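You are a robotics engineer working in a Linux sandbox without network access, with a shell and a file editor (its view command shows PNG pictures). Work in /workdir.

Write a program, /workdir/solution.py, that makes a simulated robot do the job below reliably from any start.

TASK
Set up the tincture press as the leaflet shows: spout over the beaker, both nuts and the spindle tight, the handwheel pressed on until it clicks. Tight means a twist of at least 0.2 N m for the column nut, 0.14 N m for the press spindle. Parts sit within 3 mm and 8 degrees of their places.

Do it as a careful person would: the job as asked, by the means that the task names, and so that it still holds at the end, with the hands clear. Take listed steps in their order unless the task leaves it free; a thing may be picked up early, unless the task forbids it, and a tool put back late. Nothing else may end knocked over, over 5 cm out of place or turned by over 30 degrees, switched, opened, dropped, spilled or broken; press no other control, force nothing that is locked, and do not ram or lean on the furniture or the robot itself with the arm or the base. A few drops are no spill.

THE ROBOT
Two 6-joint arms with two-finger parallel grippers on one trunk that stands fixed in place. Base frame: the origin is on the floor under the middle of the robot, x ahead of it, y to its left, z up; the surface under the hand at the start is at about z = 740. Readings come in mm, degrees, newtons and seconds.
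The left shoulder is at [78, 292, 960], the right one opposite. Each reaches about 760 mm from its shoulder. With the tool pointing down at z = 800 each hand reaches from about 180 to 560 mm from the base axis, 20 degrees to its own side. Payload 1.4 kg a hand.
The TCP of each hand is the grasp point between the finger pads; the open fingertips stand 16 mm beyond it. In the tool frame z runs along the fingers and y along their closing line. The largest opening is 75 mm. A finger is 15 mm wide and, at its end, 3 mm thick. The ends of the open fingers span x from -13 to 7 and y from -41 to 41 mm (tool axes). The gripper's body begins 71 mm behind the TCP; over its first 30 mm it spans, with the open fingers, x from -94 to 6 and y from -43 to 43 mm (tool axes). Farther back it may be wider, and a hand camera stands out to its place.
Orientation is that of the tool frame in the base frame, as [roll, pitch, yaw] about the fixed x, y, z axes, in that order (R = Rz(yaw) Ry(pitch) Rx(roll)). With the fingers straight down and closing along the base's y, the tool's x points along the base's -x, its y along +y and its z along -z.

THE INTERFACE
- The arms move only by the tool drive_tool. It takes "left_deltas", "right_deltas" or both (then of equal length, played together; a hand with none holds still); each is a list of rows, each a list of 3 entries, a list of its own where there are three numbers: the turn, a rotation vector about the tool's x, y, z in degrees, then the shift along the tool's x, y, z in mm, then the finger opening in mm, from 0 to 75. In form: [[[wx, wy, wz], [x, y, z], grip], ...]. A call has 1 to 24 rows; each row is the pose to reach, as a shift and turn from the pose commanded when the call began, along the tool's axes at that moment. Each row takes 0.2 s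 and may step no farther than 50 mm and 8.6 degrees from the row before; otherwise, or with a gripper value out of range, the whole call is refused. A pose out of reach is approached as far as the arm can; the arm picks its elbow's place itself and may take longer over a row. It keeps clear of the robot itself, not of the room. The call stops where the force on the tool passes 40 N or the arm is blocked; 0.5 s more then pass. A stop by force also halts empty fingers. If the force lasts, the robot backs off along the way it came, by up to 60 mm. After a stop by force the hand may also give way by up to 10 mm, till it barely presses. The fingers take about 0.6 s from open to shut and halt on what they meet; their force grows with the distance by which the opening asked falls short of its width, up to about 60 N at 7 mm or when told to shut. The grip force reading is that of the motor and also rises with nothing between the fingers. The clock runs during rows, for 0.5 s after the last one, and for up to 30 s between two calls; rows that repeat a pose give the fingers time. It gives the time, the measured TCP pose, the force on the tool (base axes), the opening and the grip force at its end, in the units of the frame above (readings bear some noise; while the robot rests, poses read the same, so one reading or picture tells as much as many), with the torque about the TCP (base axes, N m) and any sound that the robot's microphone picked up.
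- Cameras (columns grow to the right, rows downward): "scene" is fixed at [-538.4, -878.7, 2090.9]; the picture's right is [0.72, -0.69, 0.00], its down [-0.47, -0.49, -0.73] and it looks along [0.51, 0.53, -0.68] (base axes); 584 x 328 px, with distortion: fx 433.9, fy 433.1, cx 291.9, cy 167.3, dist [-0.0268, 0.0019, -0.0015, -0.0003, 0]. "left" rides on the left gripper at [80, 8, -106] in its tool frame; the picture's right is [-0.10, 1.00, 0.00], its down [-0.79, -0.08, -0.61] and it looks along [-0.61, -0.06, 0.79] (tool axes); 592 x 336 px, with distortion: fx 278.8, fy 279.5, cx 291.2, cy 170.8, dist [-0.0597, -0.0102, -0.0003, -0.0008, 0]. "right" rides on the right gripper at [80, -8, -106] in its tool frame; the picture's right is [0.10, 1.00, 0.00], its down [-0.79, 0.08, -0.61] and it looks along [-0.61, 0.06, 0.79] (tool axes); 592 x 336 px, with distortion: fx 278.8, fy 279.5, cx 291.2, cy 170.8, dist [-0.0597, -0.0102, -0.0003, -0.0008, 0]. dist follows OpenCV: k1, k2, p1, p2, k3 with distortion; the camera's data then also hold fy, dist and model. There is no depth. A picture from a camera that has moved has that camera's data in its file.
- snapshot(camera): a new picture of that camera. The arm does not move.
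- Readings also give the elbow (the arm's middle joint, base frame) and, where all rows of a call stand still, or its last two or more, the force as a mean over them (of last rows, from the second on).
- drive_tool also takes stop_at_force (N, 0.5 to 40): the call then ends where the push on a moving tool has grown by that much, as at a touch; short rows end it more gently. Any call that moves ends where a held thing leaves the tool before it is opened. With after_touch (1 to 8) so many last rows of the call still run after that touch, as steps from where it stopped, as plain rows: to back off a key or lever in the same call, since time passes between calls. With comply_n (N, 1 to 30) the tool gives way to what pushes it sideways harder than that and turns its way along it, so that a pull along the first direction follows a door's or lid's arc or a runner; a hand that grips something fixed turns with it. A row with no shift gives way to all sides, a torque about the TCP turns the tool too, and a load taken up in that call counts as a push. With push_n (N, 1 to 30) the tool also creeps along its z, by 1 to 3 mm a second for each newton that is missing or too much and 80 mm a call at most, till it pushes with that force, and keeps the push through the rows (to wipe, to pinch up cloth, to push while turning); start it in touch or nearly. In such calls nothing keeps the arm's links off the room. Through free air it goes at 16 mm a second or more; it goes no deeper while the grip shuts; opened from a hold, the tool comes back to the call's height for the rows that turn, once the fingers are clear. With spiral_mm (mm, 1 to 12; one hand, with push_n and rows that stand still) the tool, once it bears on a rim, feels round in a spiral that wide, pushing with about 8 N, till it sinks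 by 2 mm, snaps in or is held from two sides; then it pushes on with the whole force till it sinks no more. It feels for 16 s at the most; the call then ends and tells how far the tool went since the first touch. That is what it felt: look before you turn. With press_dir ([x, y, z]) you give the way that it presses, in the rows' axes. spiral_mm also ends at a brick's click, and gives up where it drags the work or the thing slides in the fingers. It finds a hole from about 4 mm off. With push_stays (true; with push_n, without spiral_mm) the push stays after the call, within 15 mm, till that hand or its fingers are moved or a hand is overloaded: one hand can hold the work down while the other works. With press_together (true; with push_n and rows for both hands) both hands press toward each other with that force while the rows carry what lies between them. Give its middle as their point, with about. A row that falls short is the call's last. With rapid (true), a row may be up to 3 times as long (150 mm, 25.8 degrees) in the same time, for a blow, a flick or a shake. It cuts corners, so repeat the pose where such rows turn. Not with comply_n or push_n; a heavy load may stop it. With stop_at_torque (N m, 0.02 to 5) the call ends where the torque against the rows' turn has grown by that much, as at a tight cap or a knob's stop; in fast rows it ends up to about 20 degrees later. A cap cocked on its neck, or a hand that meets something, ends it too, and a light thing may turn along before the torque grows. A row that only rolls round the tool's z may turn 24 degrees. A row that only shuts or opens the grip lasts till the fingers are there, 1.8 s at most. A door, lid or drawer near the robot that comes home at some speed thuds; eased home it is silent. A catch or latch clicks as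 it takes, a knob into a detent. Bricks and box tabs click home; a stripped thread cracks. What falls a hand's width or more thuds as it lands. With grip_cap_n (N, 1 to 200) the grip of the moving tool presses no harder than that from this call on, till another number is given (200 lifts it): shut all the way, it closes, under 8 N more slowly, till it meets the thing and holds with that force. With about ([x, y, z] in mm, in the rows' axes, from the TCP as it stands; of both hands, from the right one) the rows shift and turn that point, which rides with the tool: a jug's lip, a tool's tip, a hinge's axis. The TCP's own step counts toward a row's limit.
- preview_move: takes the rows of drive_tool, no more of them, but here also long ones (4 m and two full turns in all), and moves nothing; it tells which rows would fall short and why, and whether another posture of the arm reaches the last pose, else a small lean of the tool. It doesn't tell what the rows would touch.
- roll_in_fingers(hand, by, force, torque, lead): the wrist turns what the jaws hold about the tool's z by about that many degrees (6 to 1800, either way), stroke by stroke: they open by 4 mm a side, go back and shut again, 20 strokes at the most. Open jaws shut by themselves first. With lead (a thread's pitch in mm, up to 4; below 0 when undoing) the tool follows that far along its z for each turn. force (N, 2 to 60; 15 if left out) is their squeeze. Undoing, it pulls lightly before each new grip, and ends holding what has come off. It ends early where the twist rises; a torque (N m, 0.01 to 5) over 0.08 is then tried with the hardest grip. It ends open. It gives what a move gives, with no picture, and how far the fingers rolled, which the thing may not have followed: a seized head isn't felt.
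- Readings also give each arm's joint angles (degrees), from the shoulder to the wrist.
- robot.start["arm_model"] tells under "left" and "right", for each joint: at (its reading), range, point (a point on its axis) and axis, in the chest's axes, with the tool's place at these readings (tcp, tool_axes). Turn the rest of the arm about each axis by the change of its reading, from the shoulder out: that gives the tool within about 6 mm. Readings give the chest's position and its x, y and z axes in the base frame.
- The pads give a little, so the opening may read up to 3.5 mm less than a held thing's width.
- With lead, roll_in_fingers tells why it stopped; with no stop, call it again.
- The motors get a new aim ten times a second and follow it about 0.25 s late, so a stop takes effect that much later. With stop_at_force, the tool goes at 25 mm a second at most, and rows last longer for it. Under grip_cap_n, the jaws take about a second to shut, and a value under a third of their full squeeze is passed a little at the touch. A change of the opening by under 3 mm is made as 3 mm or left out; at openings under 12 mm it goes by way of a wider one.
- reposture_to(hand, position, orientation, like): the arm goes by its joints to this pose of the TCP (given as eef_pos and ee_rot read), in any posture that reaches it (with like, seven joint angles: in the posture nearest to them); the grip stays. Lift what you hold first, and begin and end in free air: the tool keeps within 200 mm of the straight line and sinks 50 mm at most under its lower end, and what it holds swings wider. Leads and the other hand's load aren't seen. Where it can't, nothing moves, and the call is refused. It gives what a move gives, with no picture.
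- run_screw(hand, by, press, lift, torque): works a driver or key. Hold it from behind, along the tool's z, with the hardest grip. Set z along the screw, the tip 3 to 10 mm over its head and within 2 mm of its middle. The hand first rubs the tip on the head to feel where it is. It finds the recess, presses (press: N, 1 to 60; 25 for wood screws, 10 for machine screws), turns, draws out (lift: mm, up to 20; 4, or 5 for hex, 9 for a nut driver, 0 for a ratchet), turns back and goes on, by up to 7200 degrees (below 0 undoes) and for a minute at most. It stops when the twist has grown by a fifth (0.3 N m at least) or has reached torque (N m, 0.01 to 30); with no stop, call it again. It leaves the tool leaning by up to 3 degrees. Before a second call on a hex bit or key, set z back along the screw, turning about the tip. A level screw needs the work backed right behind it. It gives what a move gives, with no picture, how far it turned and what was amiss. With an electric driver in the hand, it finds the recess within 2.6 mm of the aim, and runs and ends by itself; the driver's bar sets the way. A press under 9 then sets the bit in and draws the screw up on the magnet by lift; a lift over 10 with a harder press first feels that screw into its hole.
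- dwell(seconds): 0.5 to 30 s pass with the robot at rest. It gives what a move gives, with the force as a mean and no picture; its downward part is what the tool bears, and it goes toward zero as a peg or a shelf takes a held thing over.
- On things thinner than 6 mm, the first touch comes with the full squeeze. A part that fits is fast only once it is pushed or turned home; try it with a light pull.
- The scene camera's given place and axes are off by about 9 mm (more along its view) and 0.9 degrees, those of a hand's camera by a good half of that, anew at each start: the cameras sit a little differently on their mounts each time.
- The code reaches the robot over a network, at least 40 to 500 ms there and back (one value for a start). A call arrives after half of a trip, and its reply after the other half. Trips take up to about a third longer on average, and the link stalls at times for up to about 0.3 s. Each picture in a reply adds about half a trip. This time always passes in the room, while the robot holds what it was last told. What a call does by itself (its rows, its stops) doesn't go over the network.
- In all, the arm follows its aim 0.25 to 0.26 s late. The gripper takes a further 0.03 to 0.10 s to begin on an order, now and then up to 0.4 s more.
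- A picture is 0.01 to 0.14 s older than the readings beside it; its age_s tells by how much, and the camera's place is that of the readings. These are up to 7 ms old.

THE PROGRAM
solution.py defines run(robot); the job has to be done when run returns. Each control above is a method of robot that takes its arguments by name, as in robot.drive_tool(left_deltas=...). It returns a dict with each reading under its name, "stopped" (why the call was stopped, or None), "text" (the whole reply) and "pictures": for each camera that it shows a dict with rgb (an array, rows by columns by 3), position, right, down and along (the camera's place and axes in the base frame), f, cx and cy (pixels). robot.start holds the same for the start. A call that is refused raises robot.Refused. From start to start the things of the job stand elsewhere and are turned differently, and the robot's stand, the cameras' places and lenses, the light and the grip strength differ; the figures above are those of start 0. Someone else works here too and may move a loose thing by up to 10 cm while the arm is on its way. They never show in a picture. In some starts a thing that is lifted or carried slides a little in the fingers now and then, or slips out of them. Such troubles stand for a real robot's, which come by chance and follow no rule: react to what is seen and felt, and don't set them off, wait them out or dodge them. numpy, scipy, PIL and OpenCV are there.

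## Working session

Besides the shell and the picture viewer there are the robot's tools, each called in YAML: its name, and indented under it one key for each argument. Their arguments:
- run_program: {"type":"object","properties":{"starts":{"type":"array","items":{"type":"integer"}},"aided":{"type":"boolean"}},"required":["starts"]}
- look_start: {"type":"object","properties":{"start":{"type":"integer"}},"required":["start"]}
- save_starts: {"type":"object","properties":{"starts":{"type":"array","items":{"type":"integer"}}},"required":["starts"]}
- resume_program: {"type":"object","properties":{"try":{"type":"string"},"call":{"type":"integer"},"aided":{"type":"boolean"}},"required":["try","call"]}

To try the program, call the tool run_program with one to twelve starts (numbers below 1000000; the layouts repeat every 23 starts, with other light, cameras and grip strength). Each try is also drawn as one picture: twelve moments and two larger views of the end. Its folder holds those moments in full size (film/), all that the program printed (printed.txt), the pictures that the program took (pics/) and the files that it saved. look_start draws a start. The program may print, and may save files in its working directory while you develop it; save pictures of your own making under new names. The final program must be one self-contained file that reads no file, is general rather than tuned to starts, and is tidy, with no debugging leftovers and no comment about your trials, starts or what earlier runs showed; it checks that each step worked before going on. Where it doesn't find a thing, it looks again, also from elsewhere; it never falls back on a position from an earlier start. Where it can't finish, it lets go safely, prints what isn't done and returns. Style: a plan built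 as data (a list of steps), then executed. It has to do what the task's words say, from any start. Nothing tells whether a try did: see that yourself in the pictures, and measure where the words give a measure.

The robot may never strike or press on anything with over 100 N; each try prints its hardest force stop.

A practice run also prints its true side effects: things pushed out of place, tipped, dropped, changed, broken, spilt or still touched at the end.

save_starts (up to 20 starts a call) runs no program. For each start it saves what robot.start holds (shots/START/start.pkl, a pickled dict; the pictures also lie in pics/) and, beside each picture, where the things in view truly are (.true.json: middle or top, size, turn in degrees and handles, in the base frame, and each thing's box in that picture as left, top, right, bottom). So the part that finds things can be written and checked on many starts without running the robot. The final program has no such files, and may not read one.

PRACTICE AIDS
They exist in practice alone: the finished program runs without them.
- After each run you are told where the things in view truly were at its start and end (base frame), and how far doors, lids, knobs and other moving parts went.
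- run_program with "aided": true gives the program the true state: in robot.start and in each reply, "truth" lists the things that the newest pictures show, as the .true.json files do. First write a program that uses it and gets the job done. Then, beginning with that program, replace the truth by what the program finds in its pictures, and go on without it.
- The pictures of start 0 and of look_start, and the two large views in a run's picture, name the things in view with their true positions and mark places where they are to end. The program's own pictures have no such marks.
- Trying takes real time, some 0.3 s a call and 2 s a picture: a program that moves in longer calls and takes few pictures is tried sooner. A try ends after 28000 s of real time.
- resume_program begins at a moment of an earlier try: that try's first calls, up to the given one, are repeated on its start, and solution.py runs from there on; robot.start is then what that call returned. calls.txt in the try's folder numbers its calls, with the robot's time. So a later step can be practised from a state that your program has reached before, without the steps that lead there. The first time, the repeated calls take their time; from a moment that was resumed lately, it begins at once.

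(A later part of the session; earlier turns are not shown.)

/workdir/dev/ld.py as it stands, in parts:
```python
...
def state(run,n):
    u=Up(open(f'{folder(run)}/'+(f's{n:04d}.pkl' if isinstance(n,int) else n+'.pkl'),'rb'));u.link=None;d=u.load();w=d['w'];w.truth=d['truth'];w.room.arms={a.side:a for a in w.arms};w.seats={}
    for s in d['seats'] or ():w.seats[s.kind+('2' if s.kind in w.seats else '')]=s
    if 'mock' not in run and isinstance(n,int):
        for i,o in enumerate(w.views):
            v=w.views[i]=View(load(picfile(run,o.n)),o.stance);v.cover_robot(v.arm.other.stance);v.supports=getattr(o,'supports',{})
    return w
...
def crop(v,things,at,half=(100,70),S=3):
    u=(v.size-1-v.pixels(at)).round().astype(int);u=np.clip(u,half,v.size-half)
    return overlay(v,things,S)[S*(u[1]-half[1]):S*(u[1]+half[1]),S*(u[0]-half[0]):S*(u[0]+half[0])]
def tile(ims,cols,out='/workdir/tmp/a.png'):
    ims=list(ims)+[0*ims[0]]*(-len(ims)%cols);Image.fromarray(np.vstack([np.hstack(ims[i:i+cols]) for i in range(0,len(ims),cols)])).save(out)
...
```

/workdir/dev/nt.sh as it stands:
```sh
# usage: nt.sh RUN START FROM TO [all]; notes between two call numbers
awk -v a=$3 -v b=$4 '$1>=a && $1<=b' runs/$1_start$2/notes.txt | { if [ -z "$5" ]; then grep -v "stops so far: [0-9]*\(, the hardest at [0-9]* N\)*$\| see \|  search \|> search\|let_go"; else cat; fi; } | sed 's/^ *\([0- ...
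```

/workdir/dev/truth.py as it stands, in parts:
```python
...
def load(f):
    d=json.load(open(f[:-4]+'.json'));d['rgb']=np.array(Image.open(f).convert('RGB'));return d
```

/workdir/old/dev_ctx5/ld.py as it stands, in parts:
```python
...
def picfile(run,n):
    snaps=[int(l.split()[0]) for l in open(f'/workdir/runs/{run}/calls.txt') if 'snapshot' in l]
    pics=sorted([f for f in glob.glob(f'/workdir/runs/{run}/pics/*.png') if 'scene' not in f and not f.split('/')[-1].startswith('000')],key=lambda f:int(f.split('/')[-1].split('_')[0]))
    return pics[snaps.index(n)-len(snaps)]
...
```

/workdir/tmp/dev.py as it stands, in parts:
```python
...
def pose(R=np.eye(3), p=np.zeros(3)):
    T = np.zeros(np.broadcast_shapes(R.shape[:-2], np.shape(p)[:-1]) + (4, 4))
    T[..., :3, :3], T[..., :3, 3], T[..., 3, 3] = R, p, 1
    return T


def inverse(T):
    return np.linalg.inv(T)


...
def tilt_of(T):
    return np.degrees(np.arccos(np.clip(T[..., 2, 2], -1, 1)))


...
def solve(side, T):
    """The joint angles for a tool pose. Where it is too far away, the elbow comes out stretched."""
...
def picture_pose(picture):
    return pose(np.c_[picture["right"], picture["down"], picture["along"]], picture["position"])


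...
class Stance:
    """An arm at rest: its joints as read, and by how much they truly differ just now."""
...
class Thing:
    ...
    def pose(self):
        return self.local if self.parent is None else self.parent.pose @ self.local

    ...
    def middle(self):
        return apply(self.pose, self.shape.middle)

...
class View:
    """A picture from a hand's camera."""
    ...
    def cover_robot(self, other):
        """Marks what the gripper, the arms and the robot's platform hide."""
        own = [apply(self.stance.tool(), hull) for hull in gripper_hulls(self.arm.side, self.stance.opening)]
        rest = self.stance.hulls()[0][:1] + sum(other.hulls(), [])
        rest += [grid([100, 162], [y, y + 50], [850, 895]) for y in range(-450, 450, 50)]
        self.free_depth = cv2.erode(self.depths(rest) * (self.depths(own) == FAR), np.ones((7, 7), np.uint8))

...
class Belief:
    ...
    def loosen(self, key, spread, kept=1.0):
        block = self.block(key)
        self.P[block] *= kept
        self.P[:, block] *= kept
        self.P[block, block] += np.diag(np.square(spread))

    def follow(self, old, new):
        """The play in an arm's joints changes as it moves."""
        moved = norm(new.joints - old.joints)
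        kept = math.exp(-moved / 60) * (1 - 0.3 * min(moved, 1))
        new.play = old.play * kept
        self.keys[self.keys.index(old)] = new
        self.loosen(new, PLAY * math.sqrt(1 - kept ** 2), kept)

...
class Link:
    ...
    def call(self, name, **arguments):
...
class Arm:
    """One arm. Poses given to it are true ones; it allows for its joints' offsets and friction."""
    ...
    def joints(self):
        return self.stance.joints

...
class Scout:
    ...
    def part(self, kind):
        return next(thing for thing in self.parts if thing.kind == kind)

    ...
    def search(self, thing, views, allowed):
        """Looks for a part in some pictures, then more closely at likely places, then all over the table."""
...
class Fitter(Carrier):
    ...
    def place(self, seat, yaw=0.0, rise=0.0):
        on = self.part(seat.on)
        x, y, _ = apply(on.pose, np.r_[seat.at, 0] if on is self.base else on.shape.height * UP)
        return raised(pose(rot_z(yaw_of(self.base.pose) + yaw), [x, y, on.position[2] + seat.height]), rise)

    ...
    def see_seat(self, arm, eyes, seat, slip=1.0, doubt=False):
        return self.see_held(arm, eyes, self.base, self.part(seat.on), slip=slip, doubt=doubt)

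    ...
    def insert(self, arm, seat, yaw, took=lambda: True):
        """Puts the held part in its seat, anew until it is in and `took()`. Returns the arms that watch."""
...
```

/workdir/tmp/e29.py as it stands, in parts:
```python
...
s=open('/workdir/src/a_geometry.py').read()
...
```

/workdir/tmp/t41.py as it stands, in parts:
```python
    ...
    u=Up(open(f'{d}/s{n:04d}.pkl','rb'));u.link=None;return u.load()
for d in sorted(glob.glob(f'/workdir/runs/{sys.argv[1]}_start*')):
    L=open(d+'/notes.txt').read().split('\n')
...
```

run_program:
  starts: [75]
  aided: true

```text
start 75: the program ran to its end; ended at 227 s after 124 calls; force stops 0; side effects: none; picture: runs/030_start75/film.png
truly, at the start (base frame, mm): press base middle [456.0, -224.0, 842.0], turned -92.0 degrees; small beaker middle [319.0, -277.0, 760.0], turned 102.0 degrees; drip pan middle [288.0, -17.0, 751.0], turned -2.0 degrees; drain plate middle [390.0, -24.0, 745.0], turned 71.0 degrees; press basket middle [311.0, -125.0, 775.0], turned -125.0 degrees; herb bundle middle [431.0, 301.0, 764.0], turned -116.0 degrees; press piston middle [484.0, 94.0, 755.0], turned 105.0 degrees; pressure block middle [230.0, -182.0, 752.0], turned 180.0 degrees; crossbar middle [643.0, -544.0, 751.0], turned 157.0 degrees; column nut middle [589.0, -201.0, 747.0], turned -50.0 degrees; column nut middle [581.0, -285.0, 747.0], turned 37.0 degrees; press spindle middle [288.0, -357.0, 751.0], turned -139.0 degrees; handwheel middle [334.0, -458.0, 749.0], turned 54.0 degrees; screw rest middle [438.0, -550.0, 757.0], turned -90.0 degrees; leaflet middle [762.0, -191.0, 873.0], turned -94.0 degrees
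truly, at the end (base frame, mm): press base middle [456.0, -224.0, 842.0], turned -92.0 degrees; small beaker middle [410.0, -222.0, 780.0], turned 175.0 degrees; drip pan middle [465.0, -224.0, 813.0], turned -93.0 degrees; drain plate middle [477.0, -225.0, 810.0], turned 59.0 degrees; press basket middle [311.0, -125.0, 775.0], turned -125.0 degrees; herb bundle middle [431.0, 301.0, 764.0], turned -116.0 degrees; press piston middle [484.0, 94.0, 755.0], turned 105.0 degrees; pressure block middle [230.0, -182.0, 752.0], turned 180.0 degrees; crossbar middle [643.0, -544.0, 751.0], turned 157.0 degrees; column nut middle [589.0, -201.0, 747.0], turned -50.0 degrees; column nut middle [581.0, -285.0, 747.0], turned 37.0 degrees; press spindle middle [288.0, -357.0, 751.0], turned -139.0 degrees; handwheel middle [334.0, -458.0, 749.0], turned 54.0 degrees; leaflet middle [762.0, -191.0, 873.0], turned -94.0 degrees; screw rest middle [438.0, -550.0, 757.0], turned -90.0 degrees
Done: find the parts
Done: draw the base near
Done: stand the beaker in the brass ring
Done: set the drip pan in the steel ring, its spout over the beaker
Done: lay the drain plate on the pan's pin
Done: stand the basket round the plate
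Done: put the herb bundle in the basket
Done: put the piston in the basket
Done: set the pressure block on the piston
Done: draw the base nearer
Done: lay the crossbar on the columns
Done: tighten the first column nut
Done: tighten the second column nut
Done: screw the spindle in tight
Done: press the handwheel on until it clicks
Done: take the hands clear
The press is set up.
```

```bash
cd /workdir; cp old/solution_029.py solution.py; cmp solution.py runs/029_start75/solution.py && echo "final restored"; cat src/[a-y]_*.py | cmp - solution.py && echo "src = final"; cat dev/rp.py | head -40; cat runs/029_start75/pics/150_right.json; sed -n 105,155p runs/029_start75/calls.txt | tr '\n' ';'; C=170 sh dev/nt.sh 030 75 90 130 all
```

```text
final restored
src = final
# replay planning from a saved state with a perfectly tracking robot; prints clearances along the rows
import sys;sys.path.insert(0,'/workdir/dev')
from ld import *
def last(run,n):return max(int(f[-8:-4]) for f in glob.glob(f'/workdir/runs/{run}/s[0-9]*.pkl') if int(f[-8:-4])<=n)
class Done(Exception):pass
def fake(w,every=3):
    def drive(moves,free=False,**k):
        for a,(rows,grips) in moves.items():
            print(' drive',a.side,len(rows),'other',a.other.joints.round());names=['table','room','body']+[t.kind for t in w.things if not isinstance(t.parent,Arm)]
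            for q in rows[::every]+rows[-1:]:
                q=q+a.offset;g=w.room.clearances(a.side,q[None],a.opening)[0];P,R=arm_balls(a.side,q,a.opening);d=BODY.distance(P)-R;k=8+d[8:].argmin()
                O,S=arm_balls(a.other.side,a.other.stance.true_joints(),a.other.opening);ap=(norm(P[:,None]-O)-R[:,None]-S).min()
                print('  ',(q-a.offset).round().astype(int),'tcp',forward(a.side,q)[:3,3].round().astype(int),'body',P[k].round().astype(int),int(R[k]),int(d[k]),'oth',int(ap),{m:round(float(x)) for m,x in zip(names,g) if x<25})
            old=a.stance;a.aim=rows[-1];a.stance=Stance(a,rows[-1],a.opening);w.belief.follow(old,a.stance)
    def look(self):raise Done()
    g=Arm.run.__globals__;g['drive']=drive;Arm.look=look
def tr(f,*a):
    try:f(*a)
    except Done:pass
{"position": [366.4, -216.6, 913.4], "right": [0.0856, 0.9953, 0.0457], "down": [0.5861, -0.0874, 0.8055], "along": [0.8057, -0.0421, -0.5909], "f": 278.8, "cx": 291.2, "cy": 170.8, "fy": 279.5, "dist": [-0.0597, -0.0102, -0.0003, -0.0008, 0], "model": "radial", "age_s": 0.049}105 214.6 s drive_tool;106 214.7 s snapshot;107 214.8 s snapshot;108 219.3 s drive_tool;109 219.4 s snapshot;110 219.6 s snapshot;111 223.2 s drive_tool;112 223.3 s snapshot;113 223.5 s snapshot;114 227.4 s drive_tool;115 227.4 s snapshot;116 227.6 s snapshot;117 231.5 s drive_tool;118 231.6 s snapshot;119 231.7 s snapshot;120 233.8 s drive_tool;121 233.9 s snapshot;122 234.1 s snapshot;123 237.9 s drive_tool;124 238.0 s snapshot;125 238.1 s snapshot;126 241.9 s drive_tool;127 242.0 s snapshot;128 242.2 s snapshot;129 243.5 s drive_tool;130 247.5 s drive_tool;131 247.6 s snapshot;132 247.7 s snapshot;133 249.1 s drive_tool;134 253.3 s drive_tool;135 253.4 s snapshot;136 253.6 s snapshot;137 254.8 s drive_tool;138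 258.8 s drive_tool;139 258.9 s snapshot;140 259.0 s snapshot;141 260.2 s drive_tool;142 261.2 s drive_tool;143 262.4 s drive_tool;144 263.6 s drive_tool;145 265.0 s drive_tool;146 266.2 s drive_tool;147 267.4 s drive_tool;148 268.8 s drive_tool;149 270.4 s drive_tool;150 270.5 s snapshot;151 270.7 s snapshot;152 275.2 s drive_tool;153 277.5 s drive_tool;154 277.6 s snapshot;155 278.9 s drive_tool;91 see r plate s0.40 e[-5 -5 0] z5 t0/0
94 see r plate s0.43 e[-6 -5 0] z5 t0/0
97 see r plate s0.46 e[-6 -3 -1] z48 t2/1
97 > grasp True local[1.1 0.4 22.7] open51.6 pitch14 plate s0.46 e[-6 -3 -1] z48 t2/1
97 insert R plate 90.0
101 see r l base s0.84 e[-8 -6 1] z102 t0/0 y-1 pan s0.62 e[-8 -7 0] z73 t0/0 y-2 plate s0.60 e[-8 -7 -1] z106 t1/2
104 see r l base s0.88 e[-8 -6 1] z102 t0/0 y-1 pan s0.75 e[-8 -7 0] z73 t0/0 y-2 plate s0.69 e[-8 -6 0] z83 t1/4
107 see r l base s0.87 e[-9 -6 1] z102 t0/0 y-1 pan s0.74 e[-8 -7 0] z73 t0/0 y-2 plate s0.67 e[-8 -7 -1] z86 t1/4
110 see r l base s0.88 e[-8 -6 1] z102 t0/0 y-1 pan s0.73 e[-8 -7 0] z73 t0/0 y-2 plate s0.73 e[-8 -7 -1] z74 t1/2
110 > touch_down rel[0.4 -0.5 2.5] tilt0.6 yaw90 plate s0.73 e[-8 -7 -1] z74 t1/2
113 see r l base s0.86 e[-9 -6 1] z102 t0/0 y-1 pan s0.64 e[-7 -7 0] z73 t0/0 y-2 plate s0.69 e[-8 -7 0] z70 t2/1
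113 > ease_down True rel[0.4 -1 -0.1] tilt2.0 yaw90 plate s0.69 e[-8 -7 0] z70 t2/1 lag[-0.1 0.7 0.6 0.5 -0.2 0.1]
113 > insert reach414 pitch17
114 slip_off R
122 > slip_off open43.6 p pan z73 t0 plate z70 t0
124 see l r base s0.82 e[-8 -6 1] z102 t0/0 y-1 pan s0.81 e[-7 -7 0] z73 t0/0 y-1
124 > stack rel[0.4 0.4 0.6] tilt0.3 yaw90 plate s0.93 e[-7 -7 1] z70 t0/0
124 DONE 4 plate
124 END cpu 55
```

```bash
cd /workdir; cat > tmp/t80.py <<'E'
import sys;sys.path.insert(0,'/workdir/dev')
from ld import *
w=state('030_start75',101)
L,R=w.arms;seat=w.seats['plate'];plate=seat.thing
pairs=[(127,128),(130,131),(133,134),(137,138),(140,141),(143,144),(146,147),(150,151),(154,155),(158,159),(163,164)]
cur={}
def look(self):
    pic=load(f'/workdir/runs/029_start75/pics/{cur[self.side]:03d}_{self.side}.png')
    old=self.stance;self.stance=Stance(self,solve(self.side,picture_pose(pic)@inverse(self.nominal)),old.opening);w.belief.follow(old,self.stance)
    v=View(pic,self.stance);v.cover_robot(self.other.stance);return v
Arm.look=look
w.belief.loosen(plate,(2,1,2,2,3,2))
ims=[]
for k,(r,l) in enumerate(pairs):
    cur.update(right=r,left=l)
    w.see_seat(R,[R,L],seat,0.3 if 0<k<5 else 0.5 if k==5 else 1)
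    D=inverse(w.place(seat))@plate.pose
    print(r,'rel',(plate.position-w.place(seat)[:3,3]).round(1),'tilt',tilt_of(D).round(1),[round(v.supports[plate],2) for v in w.views],'pan',w.part('pan').middle.round(1),round(w.part('pan').support,2),'hand',R.pose[:3,3].round(1),round(180-tilt_of(R.pose),1),'local',plate.local[:3,3].round(1),'q',R.joints.round(1))
    if k>=3:
        ims+=[crop(v,w.things,plate.middle,(75,60),3) if v.arm is R else cv2.resize(crop(v,w.things,plate.middle,(45,36),5),(450,360)) for v in w.views]
tile(ims,4)
E
python tmp/t80.py
```

```text
127 rel [ 1.5  3.3 37.9] tilt 1.0 [np.float64(0.62), np.float64(0.45)] pan [ 457.7 -230.7  813.3] 0.71 hand [ 466.3 -227.4  863.9] 16.6 local [ 1.3  0.3 21.3] q [ 9.9 28.8 94.5 37.8 92.  20.4]
130 rel [ 0.9  2.1 13.5] tilt 0.9 [np.float64(0.67), np.float64(0.57)] pan [ 457.7 -230.7  813.3] 0.75 hand [ 465.6 -228.6  839. ] 17.9 local [ 1.3  0.3 20.8] q [ 9.9 29.6 99.3 30.9 92.5 20. ]
133 rel [ 2.   2.1 15.7] tilt 2.2 [np.float64(0.58), np.float64(0.5)] pan [ 457.8 -230.7  813.3] 0.8 hand [ 467.9 -228.5  841.4] 15.2 local [ 1.5  0.3 20.7] q [ 9.6 32.1 94.5 36.  92.3 20. ]
137 rel [1.2 0.7 7. ] tilt 7.0 [np.float64(0.68), np.float64(0.54)] pan [ 457.8 -230.7  813.4] 0.68 hand [ 463.8 -229.3  832. ] 23.3 local [ 1.1  0.2 20.9] q [ 10.8  26.3 107.   21.7  95.3  20.3]
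140 rel [-0.4  0.7 16.4] tilt 0.8 [np.float64(0.65), np.float64(0.67)] pan [ 457.7 -230.8  813.4] 0.7 hand [ 464.9 -229.9  842.1] 15.7 local [ 1.2  0.2 20.8] q [ 9.4 30.8 96.4 34.6 92.  19.9]
143 rel [-3.3  0.2  7.8] tilt 1.3 [np.float64(0.65), np.float64(0.75)] pan [ 457.7 -230.8  813.4] 0.79 hand [ 462.3 -230.4  833.5] 14.6 local [ 1.1  0.2 20.7] q [ 9.4 32.1 96.6 34.5 92.  20. ]
146 rel [-3.7 -0.   5.3] tilt 1.8 [np.float64(0.82), np.float64(0.5)] pan [ 457.7 -230.8  813.4] 0.82 hand [ 462.  -230.5  831.5] 13.4 local [ 0.7  0.2 21.1] q [ 9.4 33.3 95.1 36.1 91.8 19.8]
150 rel [-3.3  0.   5.1] tilt 1.2 [np.float64(0.69), np.float64(0.46)] pan [ 457.7 -230.8  813.4] 0.79 hand [ 462.  -230.6  831.4] 13.8 local [ 0.7  0.2 21.4] q [ 9.2 32.8 95.8 35.3 91.4 19.8]
154 rel [-5.7 -0.3  4.9] tilt 1.1 [np.float64(0.75), np.float64(0.71)] pan [ 457.7 -230.8  813.3] 0.74 hand [ 459.5 -230.9  831.2] 13.4 local [ 0.4  0.1 21.4] q [ 9.2 32.7 96.2 35.4 91.3 19.7]
158 rel [-3.   1.1  4.7] tilt 1.1 [np.float64(0.78), np.float64(0.79)] pan [ 457.7 -230.8  813.3] 0.79 hand [ 462.2 -229.6  831.3] 12.4 local [ 0.2  0.1 21.8] q [ 9.  33.9 94.1 37.1 90.7 19.7]
163 rel [-5.4 -0.   3.8] tilt 1.4 [np.float64(0.56), np.float64(0.54)] pan [ 457.7 -230.8  813.3] 0.74 hand [ 459.4 -230.5  830.7] 11.2 local [-0.7  0.  22.1] q [ 8.7 34.4 93.6 38.2 90.2 19.7]
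```

View /workdir/tmp/a.png

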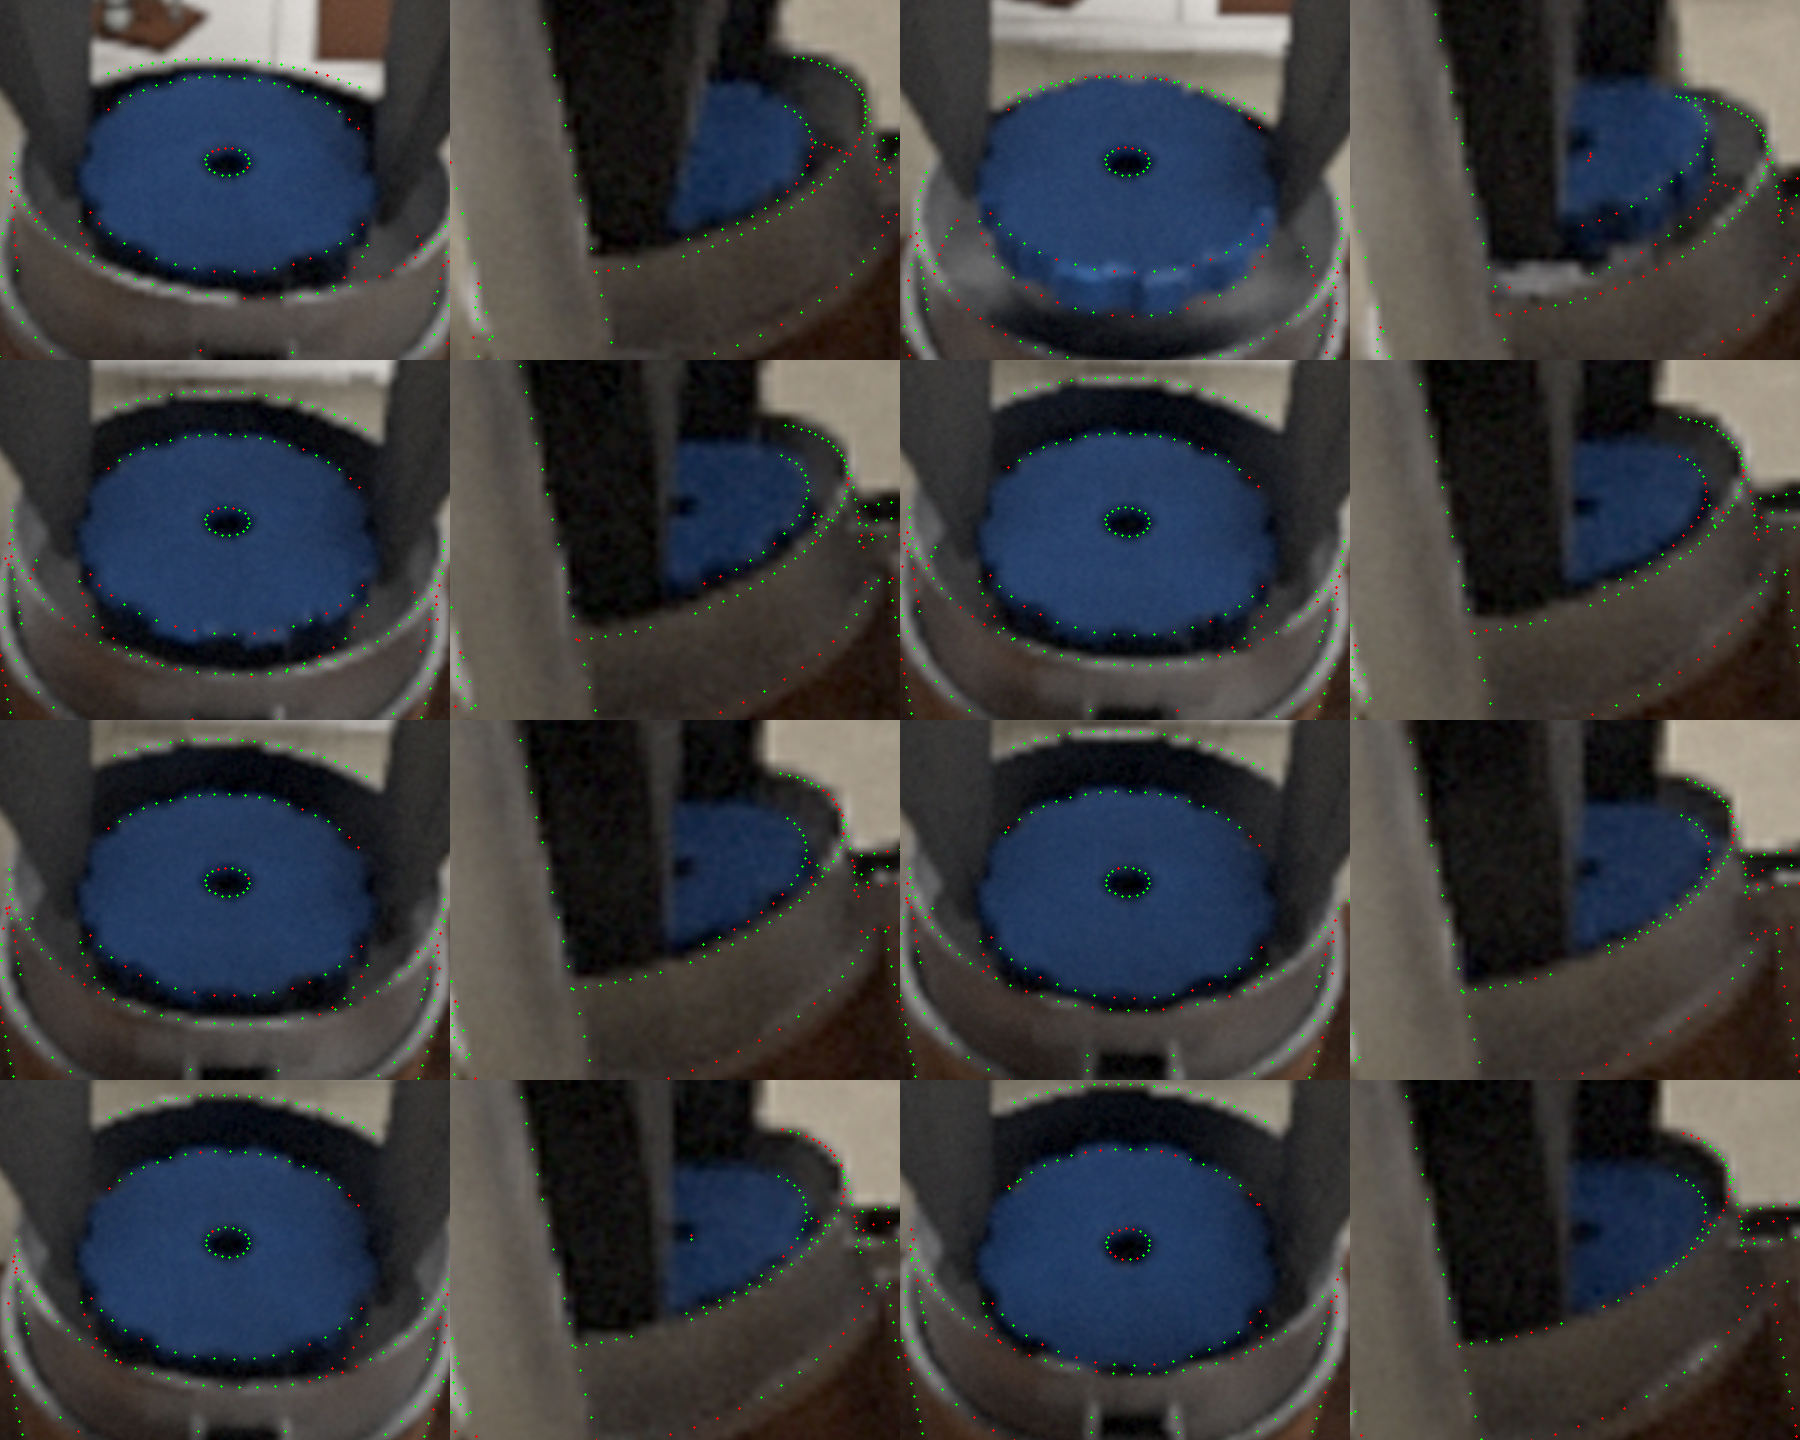

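```bash
cd /workdir; cat > tmp/t81.py <<'E'
import re,glob,collections,numpy as np
S=collections.defaultdict(list)
for f in sorted(glob.glob('runs/02[1-8]_start*/notes.txt')):
    for l in open(f):
        m=re.search(r'> ease_down (True|False) rel\[([^\]]*)\] tilt(\S+) yaw\S+ (\w+) s(\S+) (?:e\[.*?\] z(\S+) t(\S+)/(\S+))?',l)
        if m:
            r=np.array(m[2].split(),float);S[m[4]].append((m[1]=='True',np.hypot(*r[:2]),r[2],float(m[3]),float(m[6] or 'nan'),f[5:-10],l.split()[0],m[8]))
for k,v in S.items():
    ok=[x for x in v if x[0]];lat=np.array([x[1] for x in ok])
    print(k,'true',len(ok),'false',len(v)-len(ok),'lat 50/90/max',np.percentile(lat,[50,90,100]).round(1),'| worst:',[(round(x[1],1),x[2],x[4],x[5][:3]+'/'+x[5][9:],x[6]) for x in sorted(ok,key=lambda x:-x[1])[:3]])
print([(round(x[1],1),x[2],x[3],x[4]) for x in S['plate'] if not x[0]])
print([(round(x[1],1),x[2],x[4]) for x in S['plate'] if x[0]])
E
python tmp/t81.py; grep -h "SETBACK" runs/02[5-8]_start*/notes.txt | sed 's/.*SETBACK //;s/\[.*//;s/row [0-9]*//;s/left\|right//' | cut -c1-70 | sort | uniq -c | sort -rn
```

```text
beaker true 39 false 2 lat 50/90/max [1.2 2.3 3.3] | worst: [(np.float64(3.3), np.float64(1.0), 41.0, '025/48', '180'), (np.float64(2.7), np.float64(0.3), 40.0, '025/63', '198'), (np.float64(2.5), np.float64(0.6), 40.0, '025/51', '151')]
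pan true 36 false 13 lat 50/90/max [0.9 1.4 1.8] | worst: [(np.float64(1.8), np.float64(-1.5), 73.0, '025/51', '191'), (np.float64(1.8), np.float64(-1.0), 73.0, '021/8', '157'), (np.float64(1.6), np.float64(0.2), 73.0, '028/55', '177')]
plate true 37 false 0 lat 50/90/max [1.  2.  4.6] | worst: [(np.float64(4.6), np.float64(5.7), 76.0, '021/30', '316'), (np.float64(3.3), np.float64(5.0), 77.0, '021/15', '166'), (np.float64(2.8), np.float64(4.4), 76.0, '021/41', '212')]
basket true 35 false 9 lat 50/90/max [2.2 3.2 5.1] | worst: [(np.float64(5.1), np.float64(0.7), 105.0, '025/65', '346'), (np.float64(4.5), np.float64(1.4), 100.0, '021/30', '582'), (np.float64(4.4), np.float64(0.0), 100.0, '025/49', '246')]
herb true 30 false 1 lat 50/90/max [1.2 2.2 5.7] | worst: [(np.float64(5.7), np.float64(19.9), 125.0, '021/8', '262'), (np.float64(2.4), np.float64(24.2), 124.0, '021/34', '491'), (np.float64(2.3), np.float64(28.6), 127.0, '021/26', '289')]
piston true 28 false 29 lat 50/90/max [1.4 2.7 4.2] | worst: [(np.float64(4.2), np.float64(0.1), 138.0, '021/13', '358'), (np.float64(3.4), np.float64(0.3), 138.0, '021/32', '311'), (np.float64(2.7), np.float64(-0.5), 138.0, '028/55', '329')]
block true 28 false 0 lat 50/90/max [0.8 1.3 2.1] | worst: [(np.float64(2.1), np.float64(-5.0), 155.0, '021/13', '391'), (np.float64(1.3), np.float64(-2.4), 157.0, '028/55', '358'), (np.float64(1.3), np.float64(-1.6), 158.0, '021/14', '347')]
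bar true 28 false 21 lat 50/90/max [0.7 1.2 5.1] | worst: [(np.float64(5.1), np.float64(0.3), 192.0, '025/62', '422'), (np.float64(1.5), np.float64(0.5), 189.0, '021/14', '471'), (np.float64(1.2), np.float64(0.3), 189.0, '028/59', '457')]
nut true 70 false 15 lat 50/90/max [1.  1.8 2.9] | worst: [(np.float64(2.9), np.float64(9.3), 212.0, '028/57', '551'), (np.float64(2.8), np.float64(9.3), 212.0, '028/61', '822'), (np.float64(2.7), np.float64(9.4), 212.0, '025/68', '514')]
spindle true 27 false 3 lat 50/90/max [0.7 1.7 2.8] | worst: [(np.float64(2.8), np.float64(18.8), 226.0, '021/13', '796'), (np.float64(2.4), np.float64(18.6), 226.0, '021/8', '774'), (np.float64(1.9), np.float64(19.2), 226.0, '021/34', '1072')]
wheel true 27 false 1 lat 50/90/max [0.4 0.8 1.5] | worst: [(np.float64(1.5), np.float64(0.9), 248.0, '025/49', '953'), (np.float64(0.9), np.float64(1.2), 246.0, '028/64', '1174'), (np.float64(0.8), np.float64(1.4), 247.0, '025/47', '1045')]
[]
[(np.float64(0.7), np.float64(-0.6), 71.0), (np.float64(1.0), np.float64(1.0), 72.0), (np.float64(1.0), np.float64(-0.4), 72.0), (np.float64(3.3), np.float64(5.0), 77.0), (np.float64(1.9), np.float64(0.2), 73.0), (np.float64(4.6), np.float64(5.7), 76.0), (np.float64(1.8), np.float64(3.3), 76.0), (np.float64(1.3), np.float64(0.5), 71.0), (np.float64(1.1), np.float64(-1.9), 70.0), (np.float64(2.8), np.float64(4.4), 76.0), (np.float64(2.1), np.float64(4.2), 76.0), (np.float64(1.3), np.float64(0.2), 71.0), (np.float64(0.9), np.float64(2.2), 74.0), (np.float64(0.3), np.float64(-1.4), 71.0), (np.float64(2.0), np.float64(0.7), 70.0), (np.float64(1.3), np.float64(-1.4), 70.0), (np.float64(1.1), np.float64(-1.3), 70.0), (np.float64(0.8), np.float64(-1.7), 71.0), (np.float64(0.7), np.float64(-1.7), 70.0), (np.float64(0.8), np.float64(-1.6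), 71.0), (np.float64(0.6), np.float64(-1.9), 70.0), (np.float64(0.3), np.float64(-1.3), 71.0), (np.float64(0.5), np.float64(-0.7), 70.0), (np.float64(0.6), np.float64(-1.9), 70.0), (np.float64(0.9), np.float64(-3.0), 70.0), (np.float64(1.0), np.float64(-1.9), 70.0), (np.float64(0.5), np.float64(-0.9), 71.0), (np.float64(0.9), np.float64(-0.4), 71.0), (np.float64(0.9), np.float64(-0.0), 71.0), (np.float64(1.3), np.float64(-1.8), 70.0), (np.float64(0.2), np.float64(-1.7), 70.0), (np.float64(1.0), np.float64(-1.4), 70.0), (np.float64(1.4), np.float64(-1.2), 70.0), (np.float64(0.6), np.float64(-2.4), 70.0), (np.float64(0.2), np.float64(-1.1), 70.0), (np.float64(0.1), np.float64(-1.9), 70.0), (np.float64(1.7), np.float64(2.2), 76.0)]
     10 stopped in  ( hand): the held thing left the tool; the commanded pose 
      6 the arms cannot get there 
      5 the piston is nowhere to be seen 
      5 the basket is nowhere to be seen 
      5 stopped in  ( hand): the arm was blocked (hand on something outside); 
      5 something holds the arm back 
      3 the jaws missed the herb 
      2 the nut would not go in 
      2 the beaker sits askew 
      2 the basket has turned too far in the fingers 
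      2 the bar would not go in 
      1 the way for the bar could not be cleared 
      1 the spindle could not be taken 
      1 the jaws missed the pan 
      1 the herb does not show in the fingers 
      1 the hand did not get to the plate 
      1 the beaker has turned too far in the fingers 
      1 no free path 
```

```bash
cd /workdir; for s in 72 76 77; do echo $s; grep -n "reposture" runs/029_start$s/calls.txt | cut -d: -f2 | tr '\n' ';'; echo; done; ls runs/029_start72/film; cat > tmp/sheet2.py <<'E'
# usage: sheet2.py RUN cols scale call...  (snapshot calls nearest after each number)
import sys,glob,cv2,numpy as np
run=f'/workdir/runs/{sys.argv[1]}';cols=int(sys.argv[2]);S=float(sys.argv[3])
snaps=[int(l.split()[0]) for l in open(f'{run}/calls.txt') if 'snapshot' in l]
pics=sorted([f for f in glob.glob(f'{run}/pics/*.png') if 'scene' not in f and not f.split('/')[-1].startswith('000')],key=lambda f:int(f.split('/')[-1].split('_')[0]))
ims=[]
for a in sys.argv[4:]:
    k=next(i for i,n in enumerate(snaps) if n>=int(a));f=pics[k-len(snaps)]
    im=cv2.imread(f)[::-1,::-1];im=cv2.resize((255*(im/255.)**.75).astype(np.uint8),None,fx=S,fy=S,interpolation=cv2.INTER_AREA if S<1 else cv2.INTER_CUBIC)
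    cv2.putText(im,f'{snaps[k]} {f.split("/")[-1][:-4]}',(3,14),0,.5,(0,255,255),1);ims.append(im)
ims+=[0*ims[0]]*(-len(ims)%cols)
cv2.imwrite('/workdir/tmp/a.png',np.vstack([np.hstack(ims[i:i+cols]) for i in range(0,len(ims),cols)]))
E
```

```text
72
1 0.9 s reposture_to;2 1.8 s reposture_to;662 1241.8 s reposture_to;825 1644.6 s reposture_to;827 1648.9 s reposture_to;840 1670.0 s reposture_to;845 1681.7 s reposture_to;847 1686.0 s reposture_to;907 1835.5 s reposture_to;909 1839.8 s reposture_to;1072 2232.4 s reposture_to;1086 2257.7 s reposture_to;
76
1 0.8 s reposture_to;2 1.7 s reposture_to;991 1877.2 s reposture_to;1212 2444.8 s reposture_to;
77
1 1.0 s reposture_to;2 2.1 s reposture_to;79 196.0 s reposture_to;839 1724.2 s reposture_to;
00_0s.png
01_85s.png
02_147s.png
03_212s.png
04_350s.png
05_543s.png
06_837s.png
07_1087s.png
08_1346s.png
09_1574s.png
10_1937s.png
11_2323s.png
```

```bash
cd /workdir; sed -n '808,912p' runs/029_start72/calls.txt | awk '{printf "%s%s ", $1, substr($4,1,1)}'; python tmp/sheet2.py 029_start72 3 0.75 808 814 818 821 829 836 842 849 856 895 900 911
```

```text
808d 809d 810s 811d 812d 813d 814d 815d 816d 817s 818d 819d 820s 821d 822s 823d 824d 825r 826d 827r 828d 829d 830d 831d 832d 833d 834d 835s 836d 837s 838d 839d 840r 841d 842d 843s 844d 845r 846d 847r 848d 849d 850d 851d 852d 853d 854d 855d 856s 857d 858s 859d 860s 861d 862d 863s 864d 865d 866s 867d 868d 869s 870d 871s 872d 873s 874d 875s 876d 877d 878s 879d 880d 881s 882d 883d 884s 885d 886s 887d 888d 889s 890d 891d 892s 893d 894d 895s 896d 897d 898s 899d 900d 901d 902s 903d 904s 905d 906d 907r 908d 909r 910d 911d 912d 
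```

View /workdir/tmp/a.png

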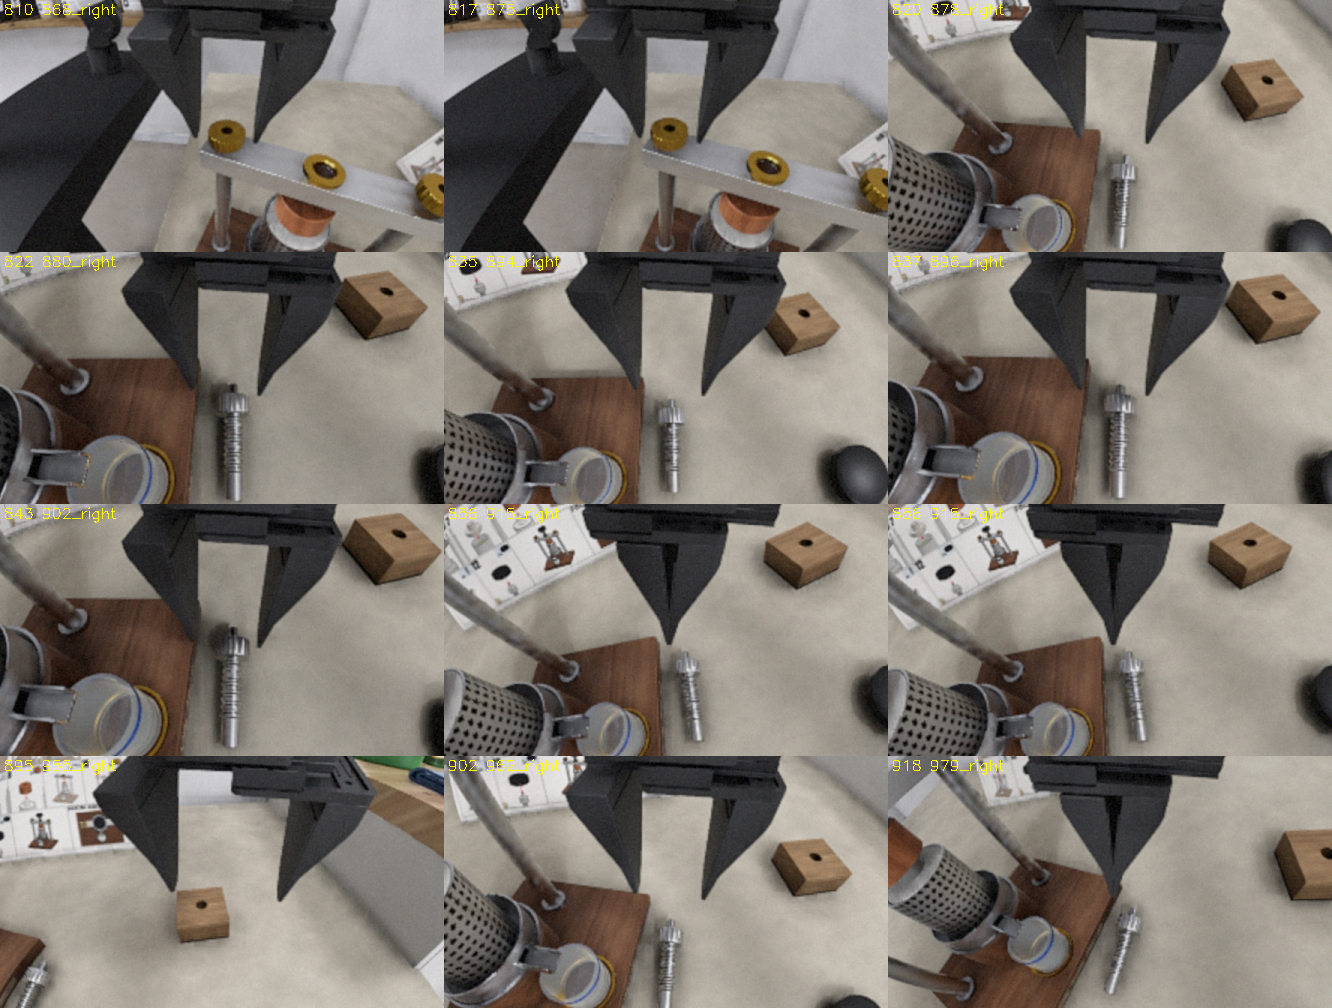

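```bash
cd /workdir; cat > tmp/t82.py <<'E'
import sys,glob,json,numpy as np
run=f'/workdir/runs/{sys.argv[1]}';a,b=map(int,sys.argv[2:4])
snaps=[int(l.split()[0]) for l in open(f'{run}/calls.txt') if 'snapshot' in l]
pics=sorted([f for f in glob.glob(f'{run}/pics/*.json') if 'scene' not in f and not f.split('/')[-1].startswith('000')],key=lambda f:int(f.split('/')[-1].split('_')[0]))
last={};out=[]
for k,n in enumerate(snaps):
    f=pics[k-len(snaps)];s='L' if 'left' in f else 'R';p=np.array(json.load(open(f))['position'])
    if a<=n<=b and np.abs(p-last.get(s,0)).max()>float(sys.argv[4]):out.append(f'{n}{s}({p[0]:.0f},{p[1]:.0f},{p[2]:.0f})');last[s]=p
print(' '.join(out))
E
python tmp/t82.py 029_start77 330 800 40; echo; python tmp/t82.py 029_start76 450 900 40
```

```text
330R(254,-13,838) 333R(251,-22,885) 337R(339,-93,1014) 338L(289,232,981) 358L(484,157,968) 362R(207,-455,1125) 363L(484,94,921) 366L(466,42,922) 372L(437,-27,920) 380R(225,-373,1061) 383R(468,-605,875) 385R(478,-595,832) 396R(245,-81,1036) 397L(462,166,1040) 413L(482,232,1057) 429L(462,158,1036) 484R(246,-76,996) 492R(312,63,822) 499R(308,62,898) 501R(320,70,852) 514R(255,-78,1049) 515L(383,211,1136) 534L(480,232,1053) 611R(457,-337,843) 618R(454,-335,904) 620R(464,-341,857) 629R(264,-85,1064) 630L(383,176,1035) 646L(463,164,1036) 705R(261,-81,1008) 714R(453,-268,895) 716R(469,-268,848) 725R(274,-207,1054) 726L(177,136,1098) 750R(381,-124,1109)

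451R(365,-347,1037) 452L(265,-31,1023) 471L(194,-66,1109) 496L(256,-33,1019) 515L(190,-65,1111) 534L(259,-46,1019) 572R(318,-449,832) 579R(320,-453,903) 581R(332,-454,858) 591R(362,-355,1067) 592L(188,-62,1109) 605L(261,-31,1022) 627L(233,17,1043) 682R(355,-485,865) 689R(352,-488,916) 691R(360,-489,871) 700R(364,-348,1077) 775R(359,-349,1022) 784R(241,-401,903) 786R(250,-416,856) 796R(389,-288,1069) 816L(346,77,1106) 840L(265,73,1037)
```

```bash
cd /workdir; python tmp/sheet2.py 029_start77 3 0.75 390 405 406 408 409 445 446 548 549 660 661 700
```

```text
(no output)
```

View /workdir/tmp/a.png

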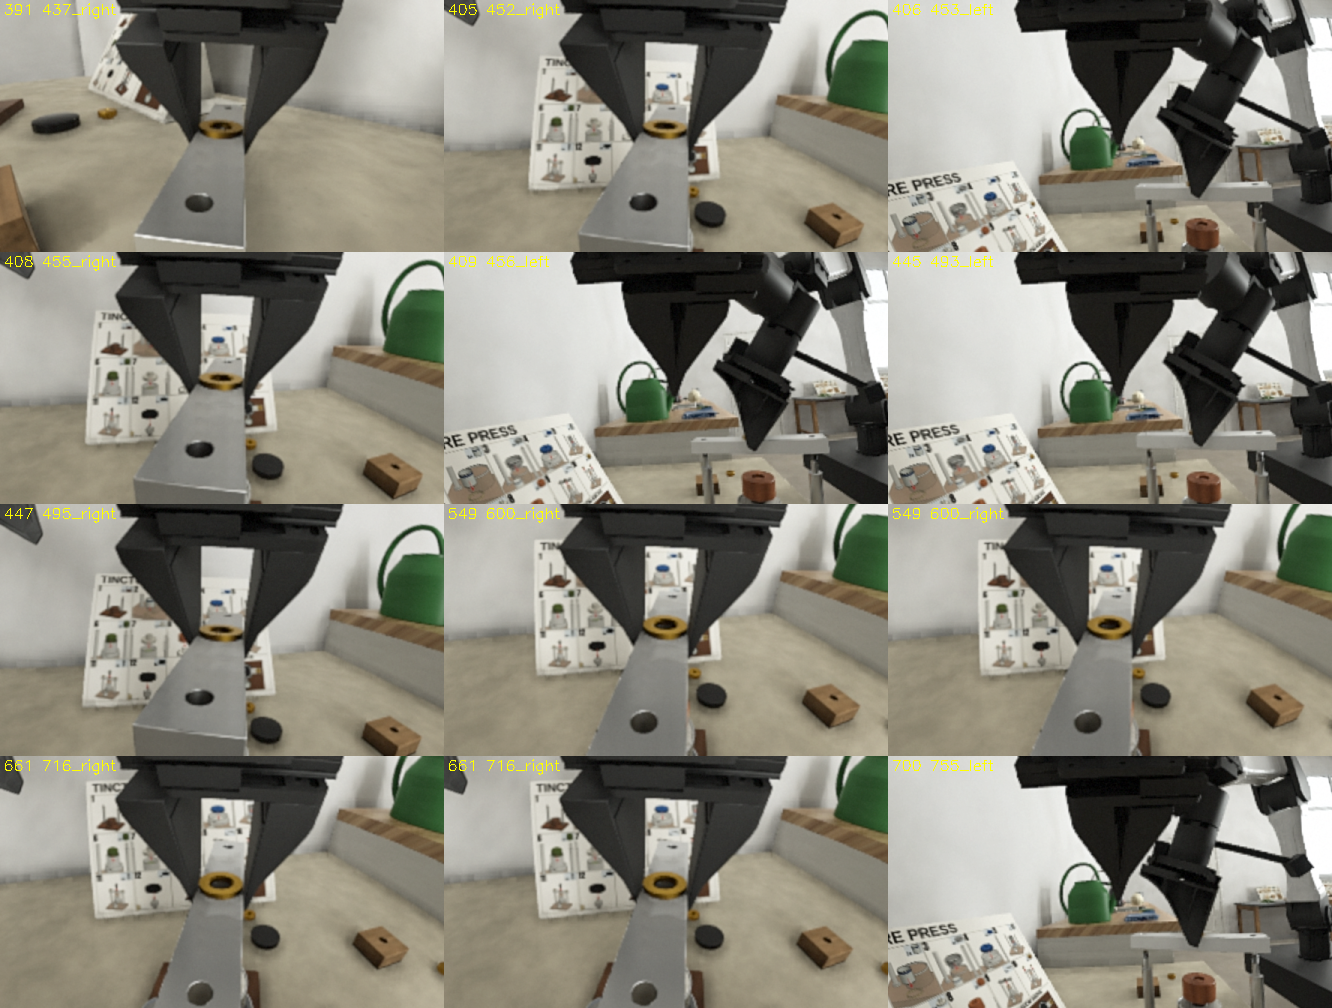

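```bash
cd /workdir; python tmp/sheet2.py 029_start76 3 0.75 460 461 477 478 520 521 612 613 640 641 706 707 712 713 770
```

```text
(no output)
```

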